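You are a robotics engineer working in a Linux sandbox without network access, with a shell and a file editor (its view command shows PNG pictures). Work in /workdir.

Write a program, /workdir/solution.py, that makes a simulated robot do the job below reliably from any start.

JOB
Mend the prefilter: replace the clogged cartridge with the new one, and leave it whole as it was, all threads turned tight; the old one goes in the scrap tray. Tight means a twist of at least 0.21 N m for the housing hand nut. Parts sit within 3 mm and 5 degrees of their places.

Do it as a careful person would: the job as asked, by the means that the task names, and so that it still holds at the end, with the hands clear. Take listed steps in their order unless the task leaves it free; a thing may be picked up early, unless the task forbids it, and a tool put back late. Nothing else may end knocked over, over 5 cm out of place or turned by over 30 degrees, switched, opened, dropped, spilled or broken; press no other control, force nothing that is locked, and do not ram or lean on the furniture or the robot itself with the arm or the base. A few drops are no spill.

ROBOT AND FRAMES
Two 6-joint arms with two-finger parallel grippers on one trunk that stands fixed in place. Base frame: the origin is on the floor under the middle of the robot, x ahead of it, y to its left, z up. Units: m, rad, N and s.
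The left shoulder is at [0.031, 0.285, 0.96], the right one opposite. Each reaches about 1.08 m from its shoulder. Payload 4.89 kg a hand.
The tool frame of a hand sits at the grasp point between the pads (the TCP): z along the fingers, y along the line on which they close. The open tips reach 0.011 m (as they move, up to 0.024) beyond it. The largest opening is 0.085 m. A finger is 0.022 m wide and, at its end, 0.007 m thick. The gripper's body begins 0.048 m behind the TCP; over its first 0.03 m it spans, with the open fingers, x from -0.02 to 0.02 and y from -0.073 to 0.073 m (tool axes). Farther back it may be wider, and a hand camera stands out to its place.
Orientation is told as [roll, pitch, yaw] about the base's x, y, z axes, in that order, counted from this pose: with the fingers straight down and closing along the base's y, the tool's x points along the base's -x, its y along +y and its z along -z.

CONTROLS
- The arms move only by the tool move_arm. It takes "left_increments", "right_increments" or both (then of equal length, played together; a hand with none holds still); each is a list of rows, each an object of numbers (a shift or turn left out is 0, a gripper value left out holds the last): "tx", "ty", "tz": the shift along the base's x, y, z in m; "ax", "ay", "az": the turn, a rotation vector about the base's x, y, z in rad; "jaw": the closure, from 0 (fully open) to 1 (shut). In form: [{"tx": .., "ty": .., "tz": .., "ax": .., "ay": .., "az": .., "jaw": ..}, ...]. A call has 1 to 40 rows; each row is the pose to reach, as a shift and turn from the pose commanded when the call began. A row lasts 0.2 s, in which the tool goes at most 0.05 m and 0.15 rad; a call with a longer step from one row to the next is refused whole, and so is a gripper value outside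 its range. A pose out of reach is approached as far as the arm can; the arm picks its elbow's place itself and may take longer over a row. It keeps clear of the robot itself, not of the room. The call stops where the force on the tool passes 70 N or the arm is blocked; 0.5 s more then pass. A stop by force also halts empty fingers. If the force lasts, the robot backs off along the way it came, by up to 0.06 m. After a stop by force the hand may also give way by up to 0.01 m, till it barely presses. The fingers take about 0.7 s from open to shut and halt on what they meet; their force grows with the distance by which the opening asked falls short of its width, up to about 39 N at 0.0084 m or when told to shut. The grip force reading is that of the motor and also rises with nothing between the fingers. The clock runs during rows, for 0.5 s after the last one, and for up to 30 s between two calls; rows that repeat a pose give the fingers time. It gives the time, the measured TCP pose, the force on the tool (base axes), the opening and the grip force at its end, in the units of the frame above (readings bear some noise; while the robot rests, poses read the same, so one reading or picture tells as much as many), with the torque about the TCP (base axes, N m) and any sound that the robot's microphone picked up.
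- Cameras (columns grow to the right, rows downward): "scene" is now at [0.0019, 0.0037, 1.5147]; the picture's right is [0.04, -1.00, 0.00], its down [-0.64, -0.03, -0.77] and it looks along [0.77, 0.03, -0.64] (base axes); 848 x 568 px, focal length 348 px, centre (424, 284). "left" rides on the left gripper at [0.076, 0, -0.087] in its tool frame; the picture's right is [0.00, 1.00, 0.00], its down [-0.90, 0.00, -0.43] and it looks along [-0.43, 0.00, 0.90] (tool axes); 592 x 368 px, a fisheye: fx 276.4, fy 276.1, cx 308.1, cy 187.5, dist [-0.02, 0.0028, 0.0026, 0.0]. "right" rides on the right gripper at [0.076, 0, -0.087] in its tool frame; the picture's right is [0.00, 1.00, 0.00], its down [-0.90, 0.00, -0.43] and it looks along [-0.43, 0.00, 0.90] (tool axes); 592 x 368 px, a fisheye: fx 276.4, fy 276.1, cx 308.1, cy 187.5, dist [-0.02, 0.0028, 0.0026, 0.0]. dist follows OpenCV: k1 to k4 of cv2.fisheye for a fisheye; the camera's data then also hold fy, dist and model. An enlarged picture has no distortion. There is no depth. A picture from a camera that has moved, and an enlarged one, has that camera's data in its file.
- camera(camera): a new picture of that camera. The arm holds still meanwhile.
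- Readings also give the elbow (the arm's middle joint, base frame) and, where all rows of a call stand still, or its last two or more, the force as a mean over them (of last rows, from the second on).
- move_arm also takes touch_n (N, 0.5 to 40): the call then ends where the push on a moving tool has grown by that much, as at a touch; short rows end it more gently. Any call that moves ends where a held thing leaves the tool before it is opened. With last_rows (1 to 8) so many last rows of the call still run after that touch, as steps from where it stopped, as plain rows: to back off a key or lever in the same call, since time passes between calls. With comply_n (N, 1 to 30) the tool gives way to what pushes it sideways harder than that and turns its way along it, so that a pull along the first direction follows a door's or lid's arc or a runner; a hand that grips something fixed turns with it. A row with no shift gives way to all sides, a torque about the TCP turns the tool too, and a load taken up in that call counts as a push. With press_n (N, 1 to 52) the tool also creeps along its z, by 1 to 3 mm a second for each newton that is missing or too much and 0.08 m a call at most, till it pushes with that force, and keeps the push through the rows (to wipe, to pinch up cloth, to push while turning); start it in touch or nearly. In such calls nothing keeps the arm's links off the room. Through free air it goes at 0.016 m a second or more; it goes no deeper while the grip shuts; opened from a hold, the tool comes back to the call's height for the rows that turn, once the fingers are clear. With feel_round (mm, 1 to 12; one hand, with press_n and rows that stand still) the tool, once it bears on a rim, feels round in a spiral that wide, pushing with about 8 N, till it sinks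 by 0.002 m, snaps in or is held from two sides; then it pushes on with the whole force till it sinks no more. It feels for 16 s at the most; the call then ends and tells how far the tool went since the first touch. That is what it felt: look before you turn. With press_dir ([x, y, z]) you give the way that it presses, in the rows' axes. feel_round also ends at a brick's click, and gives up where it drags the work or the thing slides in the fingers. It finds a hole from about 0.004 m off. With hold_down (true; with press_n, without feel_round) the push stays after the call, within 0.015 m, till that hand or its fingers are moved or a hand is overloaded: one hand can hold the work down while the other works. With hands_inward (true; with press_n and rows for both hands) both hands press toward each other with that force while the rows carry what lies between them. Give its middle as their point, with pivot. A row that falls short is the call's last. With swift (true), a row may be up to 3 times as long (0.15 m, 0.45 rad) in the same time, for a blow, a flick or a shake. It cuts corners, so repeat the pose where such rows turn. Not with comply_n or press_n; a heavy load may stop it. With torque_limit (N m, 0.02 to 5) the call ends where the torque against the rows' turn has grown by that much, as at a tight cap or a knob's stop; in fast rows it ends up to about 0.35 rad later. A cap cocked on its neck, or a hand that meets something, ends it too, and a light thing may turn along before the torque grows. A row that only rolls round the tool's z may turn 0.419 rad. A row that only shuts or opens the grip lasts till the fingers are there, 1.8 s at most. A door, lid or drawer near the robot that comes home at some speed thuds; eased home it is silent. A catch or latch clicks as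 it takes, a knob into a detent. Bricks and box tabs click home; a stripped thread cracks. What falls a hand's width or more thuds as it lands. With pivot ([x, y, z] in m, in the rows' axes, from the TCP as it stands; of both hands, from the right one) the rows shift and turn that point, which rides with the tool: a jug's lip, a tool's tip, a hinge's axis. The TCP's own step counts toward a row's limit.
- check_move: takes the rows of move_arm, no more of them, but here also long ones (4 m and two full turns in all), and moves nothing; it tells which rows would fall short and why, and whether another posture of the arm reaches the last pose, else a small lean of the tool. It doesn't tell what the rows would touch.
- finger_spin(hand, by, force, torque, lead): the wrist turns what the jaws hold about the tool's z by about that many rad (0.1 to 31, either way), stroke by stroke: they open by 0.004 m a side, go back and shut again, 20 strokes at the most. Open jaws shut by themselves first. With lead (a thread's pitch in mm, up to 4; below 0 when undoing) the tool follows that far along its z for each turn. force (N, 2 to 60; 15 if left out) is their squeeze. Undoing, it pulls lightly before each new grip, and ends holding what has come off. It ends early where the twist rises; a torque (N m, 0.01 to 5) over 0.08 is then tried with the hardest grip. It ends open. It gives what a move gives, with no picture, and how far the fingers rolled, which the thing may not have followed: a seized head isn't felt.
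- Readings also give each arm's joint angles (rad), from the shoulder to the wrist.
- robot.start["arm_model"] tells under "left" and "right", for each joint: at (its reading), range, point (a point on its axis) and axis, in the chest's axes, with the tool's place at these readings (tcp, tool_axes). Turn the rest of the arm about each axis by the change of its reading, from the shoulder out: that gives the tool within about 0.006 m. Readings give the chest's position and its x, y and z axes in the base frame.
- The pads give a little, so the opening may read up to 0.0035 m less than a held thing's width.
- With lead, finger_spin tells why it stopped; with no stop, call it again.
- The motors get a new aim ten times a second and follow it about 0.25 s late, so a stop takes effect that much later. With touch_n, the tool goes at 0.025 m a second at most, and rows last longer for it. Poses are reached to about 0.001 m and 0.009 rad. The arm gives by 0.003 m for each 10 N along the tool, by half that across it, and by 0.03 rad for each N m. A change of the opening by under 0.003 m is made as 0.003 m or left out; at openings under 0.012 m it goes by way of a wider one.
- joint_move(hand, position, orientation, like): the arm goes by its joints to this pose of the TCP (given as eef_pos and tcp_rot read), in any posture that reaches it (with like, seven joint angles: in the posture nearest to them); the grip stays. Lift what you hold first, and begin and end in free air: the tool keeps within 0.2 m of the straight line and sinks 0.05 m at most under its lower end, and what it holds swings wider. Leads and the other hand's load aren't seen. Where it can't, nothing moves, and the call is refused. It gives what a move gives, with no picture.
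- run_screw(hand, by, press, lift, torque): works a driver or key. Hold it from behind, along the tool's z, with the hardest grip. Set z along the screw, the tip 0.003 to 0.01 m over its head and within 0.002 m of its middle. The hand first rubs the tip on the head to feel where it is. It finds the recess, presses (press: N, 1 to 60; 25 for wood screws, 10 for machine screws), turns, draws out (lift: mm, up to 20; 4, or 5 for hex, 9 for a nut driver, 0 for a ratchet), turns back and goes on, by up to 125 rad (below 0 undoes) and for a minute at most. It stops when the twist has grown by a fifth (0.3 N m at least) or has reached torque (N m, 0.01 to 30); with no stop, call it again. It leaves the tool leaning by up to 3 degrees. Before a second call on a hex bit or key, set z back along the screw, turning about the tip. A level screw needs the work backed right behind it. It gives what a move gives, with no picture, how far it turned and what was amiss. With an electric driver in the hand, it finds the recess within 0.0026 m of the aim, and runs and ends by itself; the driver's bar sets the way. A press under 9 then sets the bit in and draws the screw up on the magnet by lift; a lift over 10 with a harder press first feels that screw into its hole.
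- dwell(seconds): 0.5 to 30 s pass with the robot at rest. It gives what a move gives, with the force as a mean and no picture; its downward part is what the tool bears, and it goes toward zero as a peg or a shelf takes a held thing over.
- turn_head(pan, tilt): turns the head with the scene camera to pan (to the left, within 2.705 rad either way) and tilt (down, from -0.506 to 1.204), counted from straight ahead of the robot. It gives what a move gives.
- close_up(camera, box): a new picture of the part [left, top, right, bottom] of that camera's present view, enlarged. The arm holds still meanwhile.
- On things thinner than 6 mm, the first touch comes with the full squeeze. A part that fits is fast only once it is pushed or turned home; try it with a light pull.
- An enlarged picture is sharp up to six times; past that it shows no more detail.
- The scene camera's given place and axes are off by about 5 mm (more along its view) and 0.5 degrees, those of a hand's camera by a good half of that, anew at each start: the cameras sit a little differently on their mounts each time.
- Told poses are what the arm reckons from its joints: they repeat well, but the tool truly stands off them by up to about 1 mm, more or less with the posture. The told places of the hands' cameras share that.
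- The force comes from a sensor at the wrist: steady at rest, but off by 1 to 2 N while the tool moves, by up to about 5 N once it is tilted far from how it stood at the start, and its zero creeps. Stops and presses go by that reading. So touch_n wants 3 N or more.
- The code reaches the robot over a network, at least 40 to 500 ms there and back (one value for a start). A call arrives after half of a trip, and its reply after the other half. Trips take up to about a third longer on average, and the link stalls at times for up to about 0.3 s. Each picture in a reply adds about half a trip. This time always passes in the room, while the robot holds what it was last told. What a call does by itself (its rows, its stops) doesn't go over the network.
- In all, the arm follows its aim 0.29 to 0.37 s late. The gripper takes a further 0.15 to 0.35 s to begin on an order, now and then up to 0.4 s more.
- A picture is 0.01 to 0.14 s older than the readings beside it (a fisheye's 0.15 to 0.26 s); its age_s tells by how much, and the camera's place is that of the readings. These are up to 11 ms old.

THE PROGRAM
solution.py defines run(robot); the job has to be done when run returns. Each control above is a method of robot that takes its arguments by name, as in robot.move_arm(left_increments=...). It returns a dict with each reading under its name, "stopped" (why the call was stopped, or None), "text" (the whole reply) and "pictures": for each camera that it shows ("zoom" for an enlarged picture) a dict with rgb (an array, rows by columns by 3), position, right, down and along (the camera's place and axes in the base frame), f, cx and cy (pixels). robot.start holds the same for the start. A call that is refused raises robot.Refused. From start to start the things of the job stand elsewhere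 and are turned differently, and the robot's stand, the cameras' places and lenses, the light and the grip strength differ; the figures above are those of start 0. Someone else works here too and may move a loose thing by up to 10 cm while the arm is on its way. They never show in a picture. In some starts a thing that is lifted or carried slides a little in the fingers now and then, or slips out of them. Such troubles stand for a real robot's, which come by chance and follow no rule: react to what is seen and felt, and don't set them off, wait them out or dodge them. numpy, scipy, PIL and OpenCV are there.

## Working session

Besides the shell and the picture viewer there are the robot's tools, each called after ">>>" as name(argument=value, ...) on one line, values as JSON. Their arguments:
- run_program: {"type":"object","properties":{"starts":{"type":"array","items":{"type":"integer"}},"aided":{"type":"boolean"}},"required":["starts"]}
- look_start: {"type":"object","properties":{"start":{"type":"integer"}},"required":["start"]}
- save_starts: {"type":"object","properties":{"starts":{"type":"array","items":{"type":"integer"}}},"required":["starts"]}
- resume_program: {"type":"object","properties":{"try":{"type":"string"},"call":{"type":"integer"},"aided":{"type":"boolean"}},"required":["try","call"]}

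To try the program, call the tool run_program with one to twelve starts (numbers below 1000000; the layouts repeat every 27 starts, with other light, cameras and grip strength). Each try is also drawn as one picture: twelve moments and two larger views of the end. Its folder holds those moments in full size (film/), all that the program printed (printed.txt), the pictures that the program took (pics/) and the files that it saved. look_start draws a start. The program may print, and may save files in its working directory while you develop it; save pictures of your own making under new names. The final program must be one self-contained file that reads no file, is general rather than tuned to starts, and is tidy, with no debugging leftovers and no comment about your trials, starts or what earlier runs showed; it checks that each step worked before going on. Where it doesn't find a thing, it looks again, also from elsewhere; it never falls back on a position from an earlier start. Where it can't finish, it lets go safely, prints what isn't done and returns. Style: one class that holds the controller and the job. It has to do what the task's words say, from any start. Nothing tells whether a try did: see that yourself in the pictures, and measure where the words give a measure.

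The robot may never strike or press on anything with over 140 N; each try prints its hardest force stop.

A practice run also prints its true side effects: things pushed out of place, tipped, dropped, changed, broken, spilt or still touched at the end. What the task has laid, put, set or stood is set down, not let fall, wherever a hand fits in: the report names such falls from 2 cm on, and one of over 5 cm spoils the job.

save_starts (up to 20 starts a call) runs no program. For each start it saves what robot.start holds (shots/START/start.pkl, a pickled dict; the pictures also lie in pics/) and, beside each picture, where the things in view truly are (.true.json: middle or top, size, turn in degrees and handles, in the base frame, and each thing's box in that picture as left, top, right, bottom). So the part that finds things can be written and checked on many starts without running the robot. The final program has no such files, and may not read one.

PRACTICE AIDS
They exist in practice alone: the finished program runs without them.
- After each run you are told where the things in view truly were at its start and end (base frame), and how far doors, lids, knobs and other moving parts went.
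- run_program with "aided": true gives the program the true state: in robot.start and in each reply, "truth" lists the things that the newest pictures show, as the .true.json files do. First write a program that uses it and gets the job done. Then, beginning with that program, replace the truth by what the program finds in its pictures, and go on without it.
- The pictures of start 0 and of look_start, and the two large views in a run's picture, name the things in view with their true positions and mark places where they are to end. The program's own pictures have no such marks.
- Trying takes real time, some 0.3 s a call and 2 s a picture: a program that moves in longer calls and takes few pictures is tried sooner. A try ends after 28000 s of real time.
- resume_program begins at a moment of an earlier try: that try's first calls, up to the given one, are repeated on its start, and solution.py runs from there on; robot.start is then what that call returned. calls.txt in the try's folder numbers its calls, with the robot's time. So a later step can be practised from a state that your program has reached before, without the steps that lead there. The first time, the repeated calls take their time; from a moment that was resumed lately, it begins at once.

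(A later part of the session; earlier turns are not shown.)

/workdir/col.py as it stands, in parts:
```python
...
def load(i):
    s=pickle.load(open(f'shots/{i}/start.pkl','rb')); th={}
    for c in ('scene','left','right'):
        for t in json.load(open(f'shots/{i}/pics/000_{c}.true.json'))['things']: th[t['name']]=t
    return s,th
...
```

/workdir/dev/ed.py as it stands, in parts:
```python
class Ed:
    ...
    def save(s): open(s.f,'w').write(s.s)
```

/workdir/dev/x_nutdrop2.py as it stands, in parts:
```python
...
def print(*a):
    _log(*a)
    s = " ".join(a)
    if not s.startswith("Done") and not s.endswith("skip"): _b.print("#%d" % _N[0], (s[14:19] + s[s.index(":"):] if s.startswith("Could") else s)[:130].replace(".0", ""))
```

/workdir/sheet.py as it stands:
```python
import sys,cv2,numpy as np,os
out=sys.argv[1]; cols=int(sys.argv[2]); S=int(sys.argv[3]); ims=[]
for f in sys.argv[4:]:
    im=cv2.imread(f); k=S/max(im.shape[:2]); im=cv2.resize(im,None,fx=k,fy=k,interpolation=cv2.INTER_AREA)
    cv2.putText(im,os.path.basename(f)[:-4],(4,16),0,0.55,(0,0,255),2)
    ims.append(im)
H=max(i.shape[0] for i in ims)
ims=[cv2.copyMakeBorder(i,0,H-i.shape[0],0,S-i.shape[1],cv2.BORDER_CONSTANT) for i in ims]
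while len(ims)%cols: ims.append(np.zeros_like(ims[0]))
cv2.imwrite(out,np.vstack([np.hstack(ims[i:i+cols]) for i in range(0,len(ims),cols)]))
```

```bash
cd /workdir && sed -n 760,1251p dev/main.py | head -c 29000
```

```text
            hand, frame, _ = plan
            self.travel(hand, self.base, frame)
            for part, gap in ((HOUSING, 0.07), (NUT, 0.03)):
                self.descend(hand, self.seat(part) + gap * UP)
                seen = self.measure(hand, part, self.seat(part), UP, (0.008, 0.008, 0.008))[0]
                self.calibrate(hand, seen, self.seat(part))
        return True

    def find_tray(self, view):
        """Updates the tray's rim from the red patch in a picture; tells whether it was seen."""
        step = 0.002
        points = grid(self.base + 0.5 * TRAY_RIM * UP, (0.35, 0.55, 0.0), step)[:, :, 0]
        red = (self.shows(view, "red", points) > 0.5).astype(np.uint8)
        red = cv2.morphologyEx(red, cv2.MORPH_OPEN, np.ones((3, 3)))
        red = cv2.morphologyEx(red, cv2.MORPH_CLOSE, np.ones((9, 9)))
        patches = cv2.findContours(red, cv2.RETR_EXTERNAL, cv2.CHAIN_APPROX_SIMPLE)[0]
        patch = max(patches, key=cv2.contourArea, default=None)
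        if patch is None or cv2.contourArea(patch) * step ** 2 < 0.008:
            return False
        corners = cv2.boxPoints(cv2.minAreaRect(patch))[:, ::-1] * step + points[0, 0, :2]
        corners = corners.mean(0) + 0.92 * (corners - corners.mean(0))
        self.tray = np.c_[corners, np.full(4, self.base[2] + TRAY_RIM)]
        return True

    def map_bench(self, view):
        """Notes the direction of the pipes, the foot of the leaflet, and where the bench is free."""
        around = grid(np.zeros(3), (0.07, 0.07, 0.0), 0.002).reshape(-1, 3)
        around = around[np.linalg.norm(around, axis=1) < 0.07]
        copper = self.shows(view, "copper", self.base + 0.028 * UP + around)
        angle = np.angle(np.sum(copper * (around[:, 0] + 1j * around[:, 1]) ** 2)) / 2
        self.pipes = np.array([np.cos(angle), np.sin(angle), 0.0])
        step = 0.003
        points = grid(self.base, (0.35, 0.6, 0.0), step)[:, :, 0]
        free = cv2.medianBlur((self.shows(view, "bench", points) > 0.5).astype(np.uint8), 7)
        wide = cv2.findNonZero(cv2.morphologyEx(free, cv2.MORPH_OPEN, np.ones((11, 11))))
        if wide is None:
            raise RuntimeError("the bench is not to be seen")
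        whole = cv2.fillConvexPoly(np.zeros_like(free), cv2.convexHull(wide), 1)
        room, inland = (step * cv2.distanceTransform(np.pad(mask, 1), cv2.DIST_L2, 5)[1:-1, 1:-1]
                        for mask in (free, whole))
        self.bench = (points.reshape(-1, 3), room.ravel(), inland.ravel())
        hidden = whole * (free == 0) * (self.shows(view, "red", points) < 0.5) * (points[..., 0] > self.base[0] + 0.09)
        paper = cv2.morphologyEx(hidden, cv2.MORPH_OPEN, np.ones((25, 25)))
        feet = np.array([points[column.argmax(), k] for k, column in enumerate(paper.T) if k % 5 == 0 and column.any()])
        if len(feet) > 10:
            line = np.polyval(siegelslopes(feet[:, 0], feet[:, 1]), feet[:, 1])
            self.leaflet = np.c_[line, feet[:, 1:]][feet[:, 0] < line + 0.04]

    def in_sight(self, hand, view, points):
        """Which points lie well inside a hand's picture, and not behind its own fingers."""
        position, frame = self.pose(hand)
        balls = finger_balls(self.readings[hand + "_grip_width"])
        rays = unit(points - view["position"])
        gaps = np.linalg.norm(np.cross(rays[:, None], position + balls[:, :3] @ frame.T - view["position"]), axis=-1)
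        return (gaps > balls[:, 3] + 0.003).all(1) & (rays @ view["along"] > 0.55)

    def floors(self, camera, view, part):
        """Points of the bench, of the tray's floor and of the housing's top where the part may be seen."""
        points, _, inland = self.bench
        points = points[(inland > 0.015) & (apart(points, self.base) < 0.55)]
        if camera in HANDS:
            points = points[self.in_sight(camera, view, points)]
        ring = points[:, None] + (PARTS[part]["radius"] + 0.008) * BEARINGS[::5]
        red = self.shows(view, "red", ring).mean(1)
        points[red > 0.3] += TRAY_FLOOR * UP
        possible = (self.shows(view, "bench", ring).mean(1) + red > 0.2) & (apart(points, self.base) > 0.05)
        for other, (top, _) in self.places.items():
            if other != part:
                possible &= apart(points, top) > 0.03
        for foot in self.leaflet:
            possible &= (points[:, 0] < foot[0] - 0.008) | (np.abs(points[:, 1] - foot[1]) > 0.01)
        lid = self.seat(HOUSING) + np.vstack([radius * BEARINGS for radius in (0.017, 0.02, 0.023, 0.026)])
        return np.vstack([points[possible], lid]) if part == NUT and self.on_rod(HOUSING) else points[possible]

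    def search_bench(self, camera, view, part, sought=True):
        """Finds by colour where a part may rest, and takes a close look there; gives its pose or None."""
        spec = PARTS[part]
        floors = self.floors(camera, view, part)
        sights = []
        for tilt in spec["tilts"]:
            axes = np.sin(tilt) * BEARINGS[::3] + np.cos(tilt) * UP
            axes, swing = (axes[:1], 0.0) if is_vertical(axes[0]) else (axes, np.pi)
            middles = floors + (rest_height(part, tilt) - 0.5 * spec["body"] * np.cos(tilt)) * UP
            middles = middles[self.shows(view, spec["colour"], middles) > 0.3]
            for _ in range(3):
                if not len(middles):
                    break
                guess, axis, score = self.match(view, part, middles[:, None] + 0.5 * spec["body"] * axes, axes, 0.0025)
                if score < 0.3:
                    break
                middles = middles[apart(middles, guess - 0.5 * spec["body"] * axis) > 0.02]
                spans = (0.014, 0.012, 0.0) if swing else (0.026, 0.016, 0.0)
                top, axis, quality = self.inspect(camera, part, guess, axis, spans, (0.0, 0.0, swing))
                score = self.match(view, part, top, axis, 0.0025)[2]
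                merit = quality + 0.3 * score
                doubts = sum(apart(top, place) < 0.006 for place in self.missed[part])
                if quality > GOOD_FIT and score > 0.25 and merit > 0.7 and doubts < (2 if camera in HANDS else 1):
                    sights.append((merit - 0.01 * tilt, top, axis))
                    break
            if tilt == 0 and part not in self.upset and (sights or not sought):
                break
        return max(sights, key=lambda sight: sight[0])[1:] if sights else None

    def search_rod(self, camera, view, part):
        """Looks for a part on the rod, where it may hang higher than its seat; gives its pose or None."""
        swings = self.wobble(part, UP)
        spans = (0.0, 0.005 + 0.02 * swings[0], 0.024)
        top, axis, quality = self.inspect(camera, part, self.seat(part) + 0.02 * UP, UP, spans, swings)
        return (top, axis) if quality > GOOD_FIT else None

    def wobble(self, part, axis):
        """How far a part may be turned from the pose in which it is expected."""
        if not is_vertical(axis):
            return 0.0, 0.0, 0.25
        return (0.18, 0.18, 0.0) if part in self.upset and self.on_rod(part) else (0.0, 0.0, 0.0)

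    def overview(self):
        return self.look("scene", grid(self.base, (0.27, 0.54, 0.0), 0.27))

    def viewpoints(self):
        """Pictures of the bench from one place after another: the head first, then the hands."""
        self.rest()
        view = self.overview()
        self.map_bench(view)
        self.find_tray(view)
        yield "scene", view
        for hand in HANDS:
            for side in (0.28, 0.1):
                self.travel(hand, self.base + [-0.12, side * OUTWARD[hand], 0.28], attitude(0.0, 0.12))
                view = self.look(hand)
                if self.tray is None:
                    self.find_tray(view)
                yield hand, view
            self.rest()

    def survey(self, part):
        """Looks over the bench with the hands aside, notes where the loose parts are, and finds the part."""
        rod_first = self.on_rod(part) and not self.missed[part]
        first, second = (self.search_rod, self.search_bench)[::1 if rod_first else -1]
        for camera, view in self.viewpoints():
            pose = first(camera, view, part) or second(camera, view, part)
            if pose:
                self.places[part] = pose
            for other in PARTS:
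                if camera == "scene" and other != part and not self.on_rod(other):
                    sight = self.search_bench(camera, view, other, sought=False)
                    if sight:
                        self.places[other] = sight
            if pose and self.tray is not None:
                self.rest()
                return
        self.places.pop(part, None)
        raise RuntimeError(f"the {part if self.tray is not None else 'scrap tray'} is not to be seen")

    # ------------------------------------------------------------------ the thread

    def plumb(self, hand, roll):
        """Tool axes straight down over the rod, with the last joint at this roll."""
        frame = attitude(0.0, 0.0)
        return attitude(roll - self.wrist(hand, self.base, frame)[1], 0.0)

    def sweep(self, hand, angle, climb, first=(), last=(), **options):
        """Rolls the plumb tool about its own axis while it climbs; tells whether it was stopped."""
        count = int(abs(angle) / 0.4) + 1
        steps = np.outer([*np.arange(1, count + 1) / count, 1.0], [0, 0, climb, 0, 0, angle])
        return self.play(hand, [*steps, *(steps[-1] + [0, 0, lift, 0, 0, 0] for lift in last)], first, **options)

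    def roll_to(self, hand, roll, first=()):
        self.sweep(hand, roll - self.wrist(hand, *self.pose(hand))[1], 0.0, first)

    def regrip(self, hand, roll, top):
        """Opens, winds the wrist back to roll and shuts on the nut again, whose top is at this height."""
        self.roll_to(hand, roll, first=[{"jaw": 0.48}])
        aim = grip_point(NUT, np.r_[self.base[:2], top], UP, attitude(0.0, 0.0), PARTS[NUT]["grip"])
        if np.linalg.norm(self.pose(hand)[0] - aim) > 0.0007:
            self.go(hand, aim, self.plumb(hand, roll))
        self.set_jaws(hand, 0.0)
        if not 0.026 < self.readings[hand + "_grip_width"] < 0.036:
            raise RuntimeError("the fingers miss the nut")

    def unscrew(self, hand, top):
        """Undoes the nut stroke by stroke until a light pull lifts it."""
        lead = PITCH * STROKE / (2 * np.pi)
        for _ in range(12):
            self.regrip(hand, -STROKE / 2, top)
            slack = self.readings[hand + "_contact_force"][2]
            start = self.pose(hand)[0][2]
            if self.sweep(hand, STROKE, lead, last=[0.002] * 3):
                raise RuntimeError("the nut does not turn")
            top = min(top + lead, self.seat(NUT)[2] + THREAD_LENGTH)
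            pull = slack - self.readings[hand + "_contact_force"][2]
            if pull < 2.5 and self.pose(hand)[0][2] - start > lead + 0.001:
                if self.feel_to(hand, self.pose(hand)[0] + 0.014 * UP, 6.0) < 0.004:
                    return
        raise RuntimeError("the nut does not come off")

    def screw_down(self, hand, top):
        """Runs the nut down its thread with long sweeps, and tightens it with short, careful strokes."""
        lead = PITCH * STROKE / (2 * np.pi)
        while top > self.seat(NUT)[2] + 0.003:
            self.regrip(hand, STROKE / 2, top)
            starting = top > self.seat(NUT)[2] + THREAD_LENGTH - 0.003
            if self.sweep(hand, -STROKE, -lead - 0.001 * starting, torque_limit=0.12):
                break
            top -= lead
        self.regrip(hand, 1.5, top)
        if not any(self.tighten(hand, 12.0) and self.tighten(hand, 1.5) for _ in range(4)):
            raise RuntimeError("the nut does not come tight")

    def tighten(self, hand, angle):
        reply = self.call("finger_spin", hand=hand, by=angle, lead=PITCH * 1000, torque=TWIST)
        return "rose to the torque" in (reply["stopped"] or "")

    # ------------------------------------------------------------------ handling parts

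    def hover(self, hand, part, position, frame):
        """Stops the open hand over a position, clear of the part, and measures the part from there."""
        top, axis = self.places[part]
        fixed = self.on_rod(part)
        height = max(extent(part, top, axis)[1], self.base[2] + ROD_TIP * fixed) + 0.04
        self.set_jaws(hand, open_width(part, frame.T @ axis))
        self.travel(hand, position, frame)
        self.descend(hand, np.r_[position[:2], height])
        spans = (0.01, 0.01, 0.01) if fixed else (0.016, 0.016, 0.003)
        return self.measure(hand, part, top, axis, spans, self.wobble(part, axis))

    def approach(self, part, plan):
        """Brings an open hand round the part, looking again on the way; gives the hand."""
        if not plan:
            raise RuntimeError(f"no grip gets at the {part}")
        hand, frame, depth = plan
        top, axis = self.places[part]
        seen, turned = self.hover(hand, part, grip_point(part, top, axis, frame, depth), frame)
        if not is_vertical(axis):
            frame = Rotation.from_rotvec(np.angle(complex(*turned[:2]) / complex(*axis[:2])) * UP).as_matrix() @ frame
        position = grip_point(part, seen, turned, frame, depth)
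        self.go(hand, np.r_[position[:2], self.pose(hand)[0][2]], frame, within=0.002)
        self.descend(hand, position)
        swings = np.minimum(self.wobble(part, axis), 0.05)
        top, axis = self.measure(hand, part, seen, turned, (0.006, 0.006, 0.002), swings, 0.8 * GOOD_FIT)
        if apart(top, self.base) < 0.002:
            top[:2] = self.base[:2]
        self.places[part] = (top, axis)
        self.go(hand, grip_point(part, top, axis, frame, depth), frame, within=0.0007)
        return hand

    def descend(self, hand, position):
        if self.pose(hand)[0][2] > position[2] + 0.003 and self.feel_to(hand, position, 5.0) > 0.004:
            raise self.snag(hand, f"the {hand} hand meets something on its way down")

    def lift(self, hand, part):
        """Takes the part that the open hand stands round, and lifts it clear."""
        top, axis = self.places[part]
        position, frame = self.pose(hand)
        point, axis = frame.T @ (top - position), frame.T @ axis
        axis = unit(axis * ([0, 1, 0] if by_ends(axis) else [1, 0, 1]))  # the fingers square it and centre it
        point[1] = axis[1] * PARTS[part]["height"] / 2
        hold = (hand, part, point, axis)
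        if part == NUT and self.on_rod(NUT):
            self.unscrew(hand, top[2])
            self.held = hold
        else:
            self.set_jaws(hand, 0.0)
            self.held = hold
            self.check_hold()
            if self.feel_to(hand, position + 0.015 * UP, 20.0) > 0.006:
                self.release()
                raise self.snag(hand, f"the {part} is stuck")
        self.rise(hand, self.travel_height(frame) - self.dips(position, self.base)[0])
        self.check_hold()
        self.missed[part].clear()

    def carry(self, top, gap, tilt=0.0):
        """Carries the held part until it hangs gap short of its place; the housing goes back as it was turned."""
        hand, part, point, axis = self.held
        self.places[part] = (top, UP)
        yaw = yaw_of(self.pose(hand)[1])
        as_found = yaw - self.swivel if part == HOUSING and part not in self.upset and self.on_rod(part) else None
        _, position, frame = self.stance(hand, part, (point, axis), top, tilt, self.obstacles(part), as_found)
        if position is None:
            raise RuntimeError(f"the {hand} hand cannot take the {part} to its place")
        if part == HOUSING:
            self.swivel += yaw_of(frame) - yaw
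        self.places[part] = (position + frame @ point, frame @ axis)
        self.travel(hand, position + gap * UP, frame)
        self.descend(hand, position + gap * UP)

    def line_up(self, gap, within=0.003):
        """Measures the hold and sets the part square over its place; gives the tool's position for that place."""
        self.inspect_hold()
        hand, part, point, axis = self.held
        top, wanted = self.places[part]
        frame = self.pose(hand)[1]
        frame = Rotation.from_rotvec(np.cross(frame @ axis, wanted)).as_matrix() @ frame
        self.go(hand, top - frame @ point + gap * UP, frame, within=within)
        return top - frame @ point

    def release(self):
        hand, part, _, axis = self.held
        self.set_jaws(hand, open_width(part, axis))
        self.held = None

    def set_down(self, floor, tilt=0.0):
        """Brings the held part to rest on a point of the bench or of the tray."""
        hand, part = self.held[:2]
        self.carry(floor + rest_height(part, tilt) * UP, SLIDE, tilt)
        if abs(self.feel_to(hand, self.line_up(0.02) - 0.012 * UP, 4.0) - 0.012) > 0.005:
            raise RuntimeError(f"the {part} does not come to rest where it should")
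        self.check_hold()
        self.release()

    def park(self, tilt=0.0):
        self.set_down(self.free_spot(*self.held[:2])[0], tilt)

    def stand_up(self, part):
        """Moves a fallen or far part to a free spot, as nearly upright as one grip can bring it."""
        for tilt in PARTS[part]["tilts"]:
            plan = self.plan_grip(part, tilt=tilt)
            if plan or tilt == resting_tilt(part, self.places[part][1]):
                break
        if plan:
            self.lift(self.approach(part, plan), part)
            self.park(tilt)
        else:
            self.drag_free(part)

    def drag_free(self, part):
        """Draws a part that no grip gets at towards the open, under the tips of the shut fingers."""
        top, axis = self.places[part]
        things = self.obstacles(part)
        ends = top - np.outer([0.0, 0.5, 1.0], PARTS[part]["body"] * axis)
        crest = np.r_[ends[1, :2], extent(part, top, axis)[1]]
        drawn = ends + np.multiply.outer([0.3 * DRAG, DRAG], BEARINGS)[:, :, None]
        room = (apart(drawn[..., None, :], things[:, :3]) - things[:, 3]).min((2, 3))
        spot = self.free_spot(self.nearer_hand(), part)[0]
        way = BEARINGS[np.argmax(np.minimum(room, 0.05).sum(0) + 0.005 * BEARINGS @ unit(spot - crest))]
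        frames = itertools.starmap(attitude, itertools.product(YAWS, LEANS))
        poses = [(abs(way @ frame[:, 1]), crest - FINGER_TIP * frame[:, 2], frame) for frame in frames]
        plans = {hand: self.best_pose(hand, part, poses, 0.0, things) for hand in HANDS}
        hand = min(HANDS, key=lambda name: plans[name][0])
        _, position, frame = plans[hand]
        if position is None:
            self.missed[part].append(top)
            raise RuntimeError(f"the {part} is out of reach")
        position = position + (self.hover(hand, part, position, frame)[0] - top) * [1, 1, 0] - 0.003 * way
        self.set_jaws(hand, 0.0)
        self.go(hand, position + 0.012 * UP, frame)
        self.feel_to(hand, position - 0.006 * UP, 3.0)
        self.play(hand, np.linspace(np.zeros(6), np.r_[DRAG * way, 0, 0, 0], 16), press_n=3, press_dir=[0, 0, -1])
        self.upset.add(part)

    def slide_on(self):
        """Lowers the held part over the rod; where it catches, it is lined up anew and then feels for the hole."""
        hand, part = self.held[:2]
        top = self.seat(part) + THREAD_LENGTH * (part == NUT) * UP
        gap = self.base[2] + ROD_TIP + 0.012 + PARTS[part]["height"] - top[2]
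        self.carry(top, gap + slide_room(part) - 0.01)
        for caught in range(4):
            position = self.line_up(gap, 0.003 if caught else 0.001)
            if self.feel_to(hand, position - 0.004 * UP, 5.0) > 0.0065 and caught:
                self.play(hand, np.zeros((3, 6)), press_n=8, feel_round=4, press_dir=[0, 0, -1])
            gap = self.pose(hand)[0][2] - position[2] + 0.004
            if gap < 0.0065:
                break
        else:
            raise RuntimeError(f"the {part} does not go over the rod")
        self.check_hold()
        if part != NUT:
            self.feel_to(hand, self.pose(hand)[0] - 0.006 * UP, 12.0)
        self.release()

    def put_away(self):
        """Puts the held part down on a free spot or, failing that, right where it is."""
        hand, part, _, axis = self.held
        tilt = resting_tilt(part, self.pose(hand)[1] @ axis)
        for tries_left in (2, 1, 0):
            if not self.held or self.readings[hand + "_grip_width"] < 0.015:
                break
            try:
                if tries_left:
                    self.rise(hand, self.travel_height(self.pose(hand)[1]))
                    self.map_bench(self.overview())
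                    return self.park(tilt)
                self.feel_to(hand, np.r_[self.pose(hand)[0][:2], self.base[2] + FINGER_TIP], 4.0)
            except RuntimeError as trouble:
                print(f"Could not yet put the {part} down: {trouble}")
        self.upset.add(part)
        self.held = None

    def let_go(self):
        if self.held:
            self.put_away()
        for hand in HANDS:
            if self.readings[hand + "_finger_force"] > 5:
                self.set_jaws(hand, self.readings[hand + "_grip_width"] + 0.016)

    # ------------------------------------------------------------------ the job

    def in_tray(self, part):
        top, axis = self.places[part]
        middle = tuple(map(float, top - 0.5 * PARTS[part]["height"] * axis))
        return cv2.pointPolygonTest(self.tray[:, :2].astype(np.float32), middle[:2], True) > 0.012

    def in_the_way(self, part):
        return self.in_tray(part) or apart(self.places[part][0], self.base) < CUP_RADIUS + 0.005

    def stands_at(self, hand, part, top, tolerance):
        """Draws the hand back and looks whether the part stands upright at top."""
        self.rise(hand, max(top[2], self.base[2] + ROD_TIP * self.on_rod(part)) + 0.04)
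        return np.linalg.norm(self.measure(hand, part, top, UP, (0.008, 0.008, 0.008))[0] - top) < tolerance

    def take_off(self, part):
        self.survey(part)
        if self.on_rod(part):
            hand = self.approach(part, self.plan_grip(part, leans=[0.0] if part == NUT else LEANS))
            self.lift(hand, part)
            self.park()
            return self.stands_at(hand, part, self.places[part][0], 0.008)
        if self.in_the_way(part):
            self.stand_up(part)
            self.survey(part)
        return not self.in_the_way(part)

    def scrap(self, part):
        self.survey(part)
        if self.in_tray(part):
            return True
        floor, tilt = self.tray.mean(0) + (TRAY_FLOOR - TRAY_RIM) * UP, resting_tilt(part, self.places[part][1])
        plan = self.plan_grip(part, floor + rest_height(part, tilt) * UP, tilt)
        if plan:
            self.lift(self.approach(part, plan), part)
            self.set_down(floor, tilt)
        else:
            self.stand_up(part)
        self.survey(part)
        return self.in_tray(part)

    def put_on(self, part):
        for _ in range(5):
            self.survey(part)
            upright = resting_tilt(part, self.places[part][1]) == 0
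            plan = upright and self.plan_grip(part, self.seat(part), leans=[0.0] if part == NUT else LEANS)
            if plan:
                break
            self.stand_up(part)
        hand = self.approach(part, plan)
        over_seat = self.places[part][0][2] - self.seat(part)[2]
        threaded = part == NUT and self.on_rod(NUT) and over_seat < THREAD_LENGTH + 0.002
        if not threaded:
            self.lift(hand, part)
            self.slide_on()
        if part == NUT:
            self.screw_down(hand, self.places[NUT][0][2])
        return self.stands_at(hand, part, self.seat(part), 0.0025)

    def run(self):
        """Takes the steps in order; a failed one ends the job, unless it has at least got its part off the rod."""
        steps = [
            ("find the filter", self.find_filter),
            ("check the second hand's camera", self.calibrate_other_hand),
            ("undo the hand nut and put it aside", self.take_off, NUT),
            ("put the housing aside", self.take_off, HOUSING),
            ("put the clogged cartridge in the scrap tray", self.scrap, OLD),
            ("fit the new cartridge", self.put_on, NEW),
            ("put the housing back", self.put_on, HOUSING),
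            ("screw the hand nut tight", self.put_on, NUT),
        ]
        undone, blocked = [], False
        for name, step, *part in steps:
            if blocked or not self.attempt(name, step, *part):
                undone.append(name)
                blocked = blocked or step not in (self.take_off, self.scrap) or self.on_rod(*part)
        self.attempt("take the hands clear", lambda: self.rest() or True)
        if undone:
            print("Not done:", "; ".join(undone))

    def attempt(self, name, step, *arguments):
        self.snags.clear()
        for _ in range(ATTEMPTS):
            try:
                self.let_go()
                if step(*arguments):
                    print("Done:", name)
                    return True
                print(f"Could not yet {name}: the check afterwards failed")
            except (RuntimeError, self.robot.Refused) as trouble:
                print(f"Could not yet {name}: {trouble}")
        return False


def run(robot):
    PrefilterJob(robot).run()
```

```bash
cd /workdir && ls -d runs/* 2>/dev/null | tail -3; ls; cat dev/seg.sh; d=$(ls -d */*049*62* 2>/dev/null | head -1); echo $d
```

```text
runs/049_start61
runs/049_start62
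runs/049_start63
__pycache__
build.sh
col.py
dev
lib_head.py
mont.py
pics
runs
sheet.py
shots
solution.py
start0
t1.py
tab.py
v
vis.py
#!/bin/bash
# seg.sh run from to [width]
awk -v a=$2 -v b=$3 '/^#/{n=substr($1,2)+0} n>=a&&n<=b' /workdir/runs/$1/log.txt | grep -v "  match\|close_up\|  tray " | sed -E 's/ STOP stopped in row [0-9]+ \([a-z]+ hand\): / STOP /; s/the force on the tool changed by as much.*/touch/' | cut -c1-${4:-190}
runs/049_start62
```

```bash
cd /workdir && grep -n "stuck" runs/049_start62/log.txt | head; n=$(grep -n "stuck" runs/049_start62/log.txt | head -1 | cut -d: -f1); sed -n "$((n-8)),$((n+1))p" runs/049_start62/log.txt | cut -c1-260; cat dev/footer.py | head -60
```

```text
502:Could not yet screw the hand nut tight: the hand nut is stuck
557:Could not yet screw the hand nut tight: the hand nut is stuck
612:Could not yet screw the hand nut tight: the hand nut is stuck
662:Could not yet screw the hand nut tight: the hand nut is stuck
719:Could not yet screw the hand nut tight: the hand nut is stuck
776:Could not yet screw the hand nut tight: the hand nut is stuck
#243  inspect>close_look>look close_up {'camera': 'left','box': [241,179,362,286]}
     fit hand nut [0.8241, 0.1059, 0.759] axis [0.0, 0.0] q 0.74 moved [0.1, 0.1, -0.3] ERR [0.1, -1.1, -0.0] tilt 0
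#244 491.3 put_on>approach>go L p[0.8246,0.1053,0.7699] r[0.007,0.0,-2.624] F[-0.8,-1.4,4.9] Tz-0.06 w0.0508
#245 492.6 put_on>approach>go L p[0.825,0.1047,0.7697] r[0.009,0.0,-2.616] F[0.5,-2.2,10.0] Tz-0.08 w0.0512
#246 493.9 put_on>approach>go L p[0.8244,0.1055,0.7696] r[0.009,0.005,-2.618] F[0.4,-2.8,13.9] Tz-0.05 w0.0512
#247 495.5 put_on>lift>set_jaws L p[0.8256,0.1053,0.7729] r[0.007,0.005,-2.614] F[2.2,-5.5,19.2] Tz-0.05 w0.0296
#248 496.9 put_on>lift>feel_to L p[0.8232,0.1081,0.7728] r[-0.01,0.0,-2.613] F[4.1,0.3,1.0] Tz-0.05 w0.0296
#249 498.2 lift>release>set_jaws L p[0.822,0.1081,0.773] r[-0.01,0.0,-2.613] F[1.6,-0.3,0.5] Tz-0.03 w0.0508
Could not yet screw the hand nut tight: the hand nut is stuck
#250 500.8 travel>rise>go L p[0.8214,0.1083,0.9235] r[-0.01,0.0,-2.613] F[0.8,-0.5,0.2] Tz-0.03 w0.0508


# ---- development logging ----
import time as _time, traceback as _tb
_NAMES = {NUT: "housing hand nut", HOUSING: "filter housing", OLD: "clogged cartridge", NEW: "new cartridge"}
_T = {}
_N = [0]
_r = lambda v, n=4: np.round(np.asarray(v, float), n).tolist()
_LOG = open("log.txt", "w")
def _log(*a):
    _LOG.write(" ".join(map(str, a)) + "\n"); _LOG.flush()
import builtins as _b
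def print(*a):
    _log(*a)
    if not a[0].startswith("Done"): _b.print("#%d" % _N[0], " ".join(a)[:170])
def _truth_top(part):
    t = _T.get(_NAMES[part])
    return None if t is None else np.array([t["centre"][0], t["centre"][1], t["foot_top_z"][1]])
def _wrap():
    P = PrefilterJob
    call, fit, match = P.call, P.fit, P.match
    def call2(self, control, **a):
        rep = call(self, control, **a)
        _N[0] += 1
        for t in rep.get("truth") or []:
            _T[t["name"]] = t
        who = [f.name for f in _tb.extract_stack()[:-1] if f.name not in ("run", "attempt", "<lambda>", "play", "move", "<module>", "call2") and hasattr(P, f.name)]
        h = a.get("hand") or ("left" if "left_increments" in a else "right" if "right_increments" in a else None)
        s = "#%d %s %s" % (_N[0], rep.get("time_s", ""), ">".join(who[-3:]))
        if h:
            g = lambda k: rep.get(h + k)
            s += " %s p%s r%s F%s Tz%s w%s" % (h[0].upper(), g("_eef_pos"), g("_tcp_rot"), g("_contact_force"), g("_wrist_torque")[2], g("_grip_width"))
            extra = [l for l in rep["text"].split("\n") if not l.startswith(("left_", "right_", "chest", "head", "time_s", "left joints", "right joints")) and l != rep["stopped"] and not l.startswith("stops so far")]
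            if rep["stopped"]: s += " STOP " + rep["stopped"][:90]
            if extra: s += " " + str(extra)
        else:
            s += " %s %s" % (control, a)
        _log(s.replace(", ", ","))
        return rep
    def fit2(self, view, part, tops, axes, freedom):
        o = fit(self, view, part, tops, axes, freedom)
        t = _truth_top(part)
        _log("     fit", part, _r(o[0]), "axis", _r(o[1][:2], 3), "q %.2f" % o[2], "moved", _r((o[0] - tops.reshape(-1, 3).mean(0)) * 1e3, 1), "" if t is None else "ERR %s tilt %s" % (_r((o[0] - t) * 1e3, 1), _T[_NAMES[part]].get("tilt")))
        return o
    def match2(self, view, part, tops, axes, margin):
        o = match(self, view, part, tops, axes, margin)
        t = _truth_top(part)
        _log("     match", part, _r(o[0]), _r(o[1], 2), "score %.2f" % o[2], "" if t is None else "err %s" % _r((o[0] - t) * 1e3, 1))
        return o
    P.call, P.fit, P.match = call2, fit2, match2
    cal = P.calibrate
    def cal2(self, camera, seen, known):
        cal(self, camera, seen, known)
        _log("     calibrate", camera, _r(self.camera_errors[camera] * 1e3, 2), "base", _r(self.base))
    P.calibrate = cal2
    ft = P.find_tray
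    def ft2(self, view):
        o = ft(self, view)
        t = _T.get("scrap tray")
        _log("     tray", o, self.tray is not None and _r(self.tray.mean(0), 3), self.tray is not None and _r([apart(self.tray[0], self.tray[1]), apart(self.tray[1], self.tray[2])], 3), t and t["centre"], "pipes", self.pipes is not None and _r(self.pipes, 2))
```

```bash
cd /workdir && cat runs/049_start52/printed.txt | cut -c1-160 | head -40; n=$(grep -n "mm short" runs/049_start52/log.txt | head -1 | cut -d: -f1); sed -n "$((n-10)),$((n+1))p" runs/049_start52/log.txt | cut -c1-260
```

```text
#77 undo : DROP [-0, 84, 137] -> ([5, 137, 12], 47)
#280 screw: DROP [-15, 27, 166] -> ([-106, 31, 15], 90)
#375 screw: DROP [0, 43, 160] -> ([-60, 59, 12], 47)
#474 screw: DROP [-51, 79, 133] -> ([-38, 70, 12], 47)
#510 screw: the right arm falls 3 mm short
#552 screw: the hand nut is stuck
#577 screw: the left arm falls 4 mm short
#599 screw: the left hand meets something on its way down
#623 screw: the left arm falls 3 mm short
#648 screw: the left arm falls 4 mm short
#674 screw: the left arm falls 4 mm short
#677 Not done: screw the hand nut tight
#503 1267.5 hover>descend>feel_to R p[0.8124,0.1078,0.8111] r[0.002,0.202,-3.091] F[0.9,0.3,0.2] Tz0.03 w0.0504
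#504  inspect>close_look>look close_up {'camera': 'right','box': [230,145,376,269]}
     fit hand nut [0.8193, 0.1108, 0.7584] axis [0.736, 0.039] q 0.84 moved [0.8, 1.7, -0.5] ERR [7.3, 0.8, -15.6] tilt 47
#505 1276.6 stand_up>approach>go R p[0.8124,0.1109,0.8112] r[0.002,0.202,-3.091] F[1.0,1.0,-0.1] Tz0.0 w0.0504
#506 1279.5 approach>descend>feel_to R p[0.8133,0.1108,0.7716] r[0.004,0.202,-3.091] F[1.1,1.5,1.8] Tz-0.01 w0.0504 STOP stopped in row 4 (right hand): the force on the tool changed by as much as was asked; the 
#507  inspect>close_look>look close_up {'camera': 'right','box': [236,182,374,288]}
     fit hand nut [0.8193, 0.1104, 0.7583] axis [0.736, 0.019] q 0.82 moved [0.0, -0.3, -0.1] ERR [7.3, 0.4, -15.7] tilt 47
#508 1282.5 stand_up>approach>go R p[0.8136,0.1101,0.771] r[0.005,0.204,-3.091] F[-0.2,1.1,6.2] Tz-0.04 w0.0508
#509 1284.1 stand_up>approach>go R p[0.8135,0.1101,0.7708] r[0.005,0.2,-3.084] F[1.0,-1.4,11.2] Tz0.0 w0.0512
#510 1285.7 stand_up>approach>go R p[0.8138,0.1096,0.7708] r[0.0,0.199,-3.093] F[1.8,-2.4,14.7] Tz0.03 w0.0516
Could not yet screw the hand nut tight: the right arm falls 3 mm short
#511 1288.5 travel>rise>go R p[0.8125,0.1104,0.9135] r[-0.012,0.192,-3.095] F[0.1,1.8,-0.2] Tz-0.05 w0.0504
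```

```bash
cd /workdir && ls runs/049_start62/pics | wc -l; cat dev/sheet.py | head -30; grep "tray True" runs/049_start62/log.txt | tail -8 | cut -c1-150; grep "tray True" runs/049_start52/log.txt | tail -8 | cut -c1-150; python3 dev/sheet.py 049_start62 225 250 s62.png; ls v | tail -3
```

```text
562
import sys,glob
from PIL import Image, ImageDraw
run,a,b=sys.argv[1],int(sys.argv[2]),int(sys.argv[3])
P=sorted(glob.glob('/workdir/runs/%s/pics/*.png'%run),key=lambda p:int(p.split('/')[-1].split('_')[0]))
L=[l.split() for l in open('/workdir/runs/%s/calls.txt'%run) if l.split()[-1] in('camera','close_up')]
P=P[3:]; L=L[-len(P):]
d={int(l[0]):p for l,p in zip(L,P)}
ks=[k for k in d if a<=k<=b]
W=160;H=120;C=11
o=Image.new('RGB',(W*C,H*((len(ks)+C-1)//C)))
for n,k in enumerate(ks):
    i=Image.open(d[k]).convert('RGB'); i.thumbnail((W,H)); ImageDraw.Draw(i).text((2,2),str(k),fill=(255,255,0)); o.paste(i,(W*(n%C),H*(n//C)))
o.save('/workdir/v/'+sys.argv[4]); print(len(ks))
     tray True [0.832, 0.292, 0.77] [0.142, 0.144] [0.831, 0.29, 0.755] pipes [0.0, -1.0, 0.0]
     tray True [0.832, 0.292, 0.77] [0.142, 0.144] [0.831, 0.29, 0.755] pipes [0.01, -1.0, 0.0]
     tray True [0.832, 0.292, 0.77] [0.142, 0.144] [0.831, 0.291, 0.755] pipes [0.0, -1.0, 0.0]
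     tray True [0.832, 0.292, 0.77] [0.142, 0.144] [0.831, 0.291, 0.755] pipes [0.02, -1.0, 0.0]
     tray True [0.832, 0.292, 0.77] [0.142, 0.144] [0.831, 0.291, 0.755] pipes [0.0, -1.0, 0.0]
     tray True [0.832, 0.292, 0.77] [0.142, 0.144] [0.831, 0.291, 0.755] pipes [0.01, -1.0, 0.0]
     tray True [0.832, 0.292, 0.77] [0.142, 0.144] [0.831, 0.291, 0.755] pipes [0.0, -1.0, 0.0]
     tray True [0.832, 0.292, 0.77] [0.142, 0.144] [0.831, 0.291, 0.755] pipes [0.0, -1.0, 0.0]
     tray True [0.829, 0.301, 0.77] [0.143, 0.148] [0.826, 0.299, 0.755] pipes [0.0, -1.0, 0.0]
     tray True [0.829, 0.301, 0.77] [0.143, 0.148] [0.826, 0.299, 0.755] pipes [0.0, 1.0, 0.0]
     tray True [0.829, 0.301, 0.77] [0.143, 0.148] [0.826, 0.299, 0.755] pipes [0.01, 1.0, 0.0]
     tray True [0.829, 0.301, 0.77] [0.143, 0.148] [0.826, 0.299, 0.755] pipes [0.01, 1.0, 0.0]
     tray True [0.829, 0.301, 0.77] [0.143, 0.148] [0.826, 0.299, 0.755] pipes [0.01, 1.0, 0.0]
     tray True [0.829, 0.301, 0.77] [0.143, 0.148] [0.826, 0.299, 0.755] pipes [0.01, 1.0, 0.0]
     tray True [0.829, 0.301, 0.77] [0.143, 0.148] [0.826, 0.299, 0.755] pipes [0.0, 1.0, 0.0]
     tray True [0.829, 0.301, 0.77] [0.143, 0.148] [0.826, 0.299, 0.755] pipes [0.01, 1.0, 0.0]
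11
spots.png
t.py
walls.png
```

```bash
cd /workdir && python3 - <<'E'
import glob
from PIL import Image
def pics(run):
    P=sorted(glob.glob('/workdir/runs/%s/pics/*.png'%run),key=lambda p:int(p.split('/')[-1].split('_')[0]))
    L=[l.split() for l in open('/workdir/runs/%s/calls.txt'%run) if l.split()[-1] in('camera','close_up')]
    P=P[3:]; L=L[-len(P):]
    return {int(l[0]):p for l,p in zip(L,P)}
a=pics('049_start62'); b=pics('049_start52')
ks=[k for k in a if 236<=k<=244]; print(ks)
ims=[a[k] for k in ks[-2:]]+[b[504],b[507]]
o=Image.new('RGB',(1600,400))
for n,p in enumerate(ims):
    i=Image.open(p).convert('RGB'); i.thumbnail((400,400)); o.paste(i,(400*n,0))
o.save('v/s62b.png')
E
```

```text
[240, 243]
```

View /workdir/v/s62b.png

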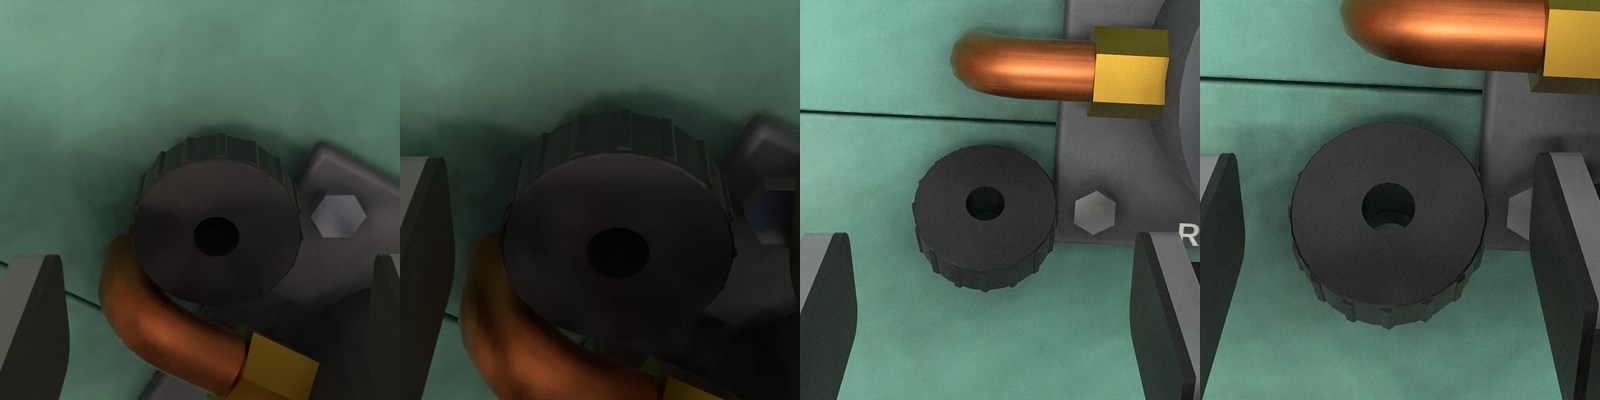

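```bash
cd /workdir && grep "calibrate" runs/049_start52/log.txt | tail -1; grep "calibrate" runs/049_start62/log.txt | tail -1; python3 - <<'E'
import glob,json,numpy as np
from PIL import Image
def pics(run):
    P=sorted(glob.glob('/workdir/runs/%s/pics/*.png'%run),key=lambda p:int(p.split('/')[-1].split('_')[0]))
    L=[l.split() for l in open('/workdir/runs/%s/calls.txt'%run) if l.split()[-1] in('camera','close_up')]
    P=P[3:]; L=L[-len(P):]
    return {int(l[0]):p for l,p in zip(L,P)}
a=pics('049_start62'); b=pics('049_start52')
def back(p,u,v,z):
    j=json.load(open(p[:-4]+'.json')); w,h=Image.open(p).size; s=max(w,h)/400
    r=(u*s-j['cx'])*np.array(j['right'])+(v*s-j['cy'])*np.array(j['down'])+j['f']*np.array(j['along'])
    o=np.array(j['position']); return np.round(o+r*(z-o[2])/r[2],4)
print('52 nut',back(b[504],186,203,0.7584),'bolt',back(b[504],295,212,0.751),back(b[504],295,190,0.751),'corner',back(b[504],257,243,0.747), 'hex',back(b[504],295,72,0.772),back(b[504],368,72,0.772),back(b[504],330,27,0.765),back(b[504],330,118,0.765))
print('62 nut',back(a[240],216,236,0.759),'bolt',back(a[240],338,216,0.751),'corner',back(a[240],320,142,0.747))
E
```

```text
     calibrate right [-0.6, -2.8, -1.48] base [0.8498, 0.0398, 0.7397]
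     calibrate right [1.8, 2.01, -0.52] base [0.8002, 0.0391, 0.7402]
52 nut [0.8179 0.1134 0.7584] bolt [0.8144 0.0876 0.751 ] [0.8199 0.0881 0.751 ] corner [0.8046 0.0958 0.747 ] hex [0.8506 0.0928 0.772 ] [0.8513 0.0785 0.772 ] [0.8591 0.0856 0.765 ] [0.8403 0.0839 0.765 ]
62 nut [0.8221 0.1046 0.759 ] bolt [0.8344 0.083  0.751 ] corner [0.8452 0.0938 0.747 ]
```

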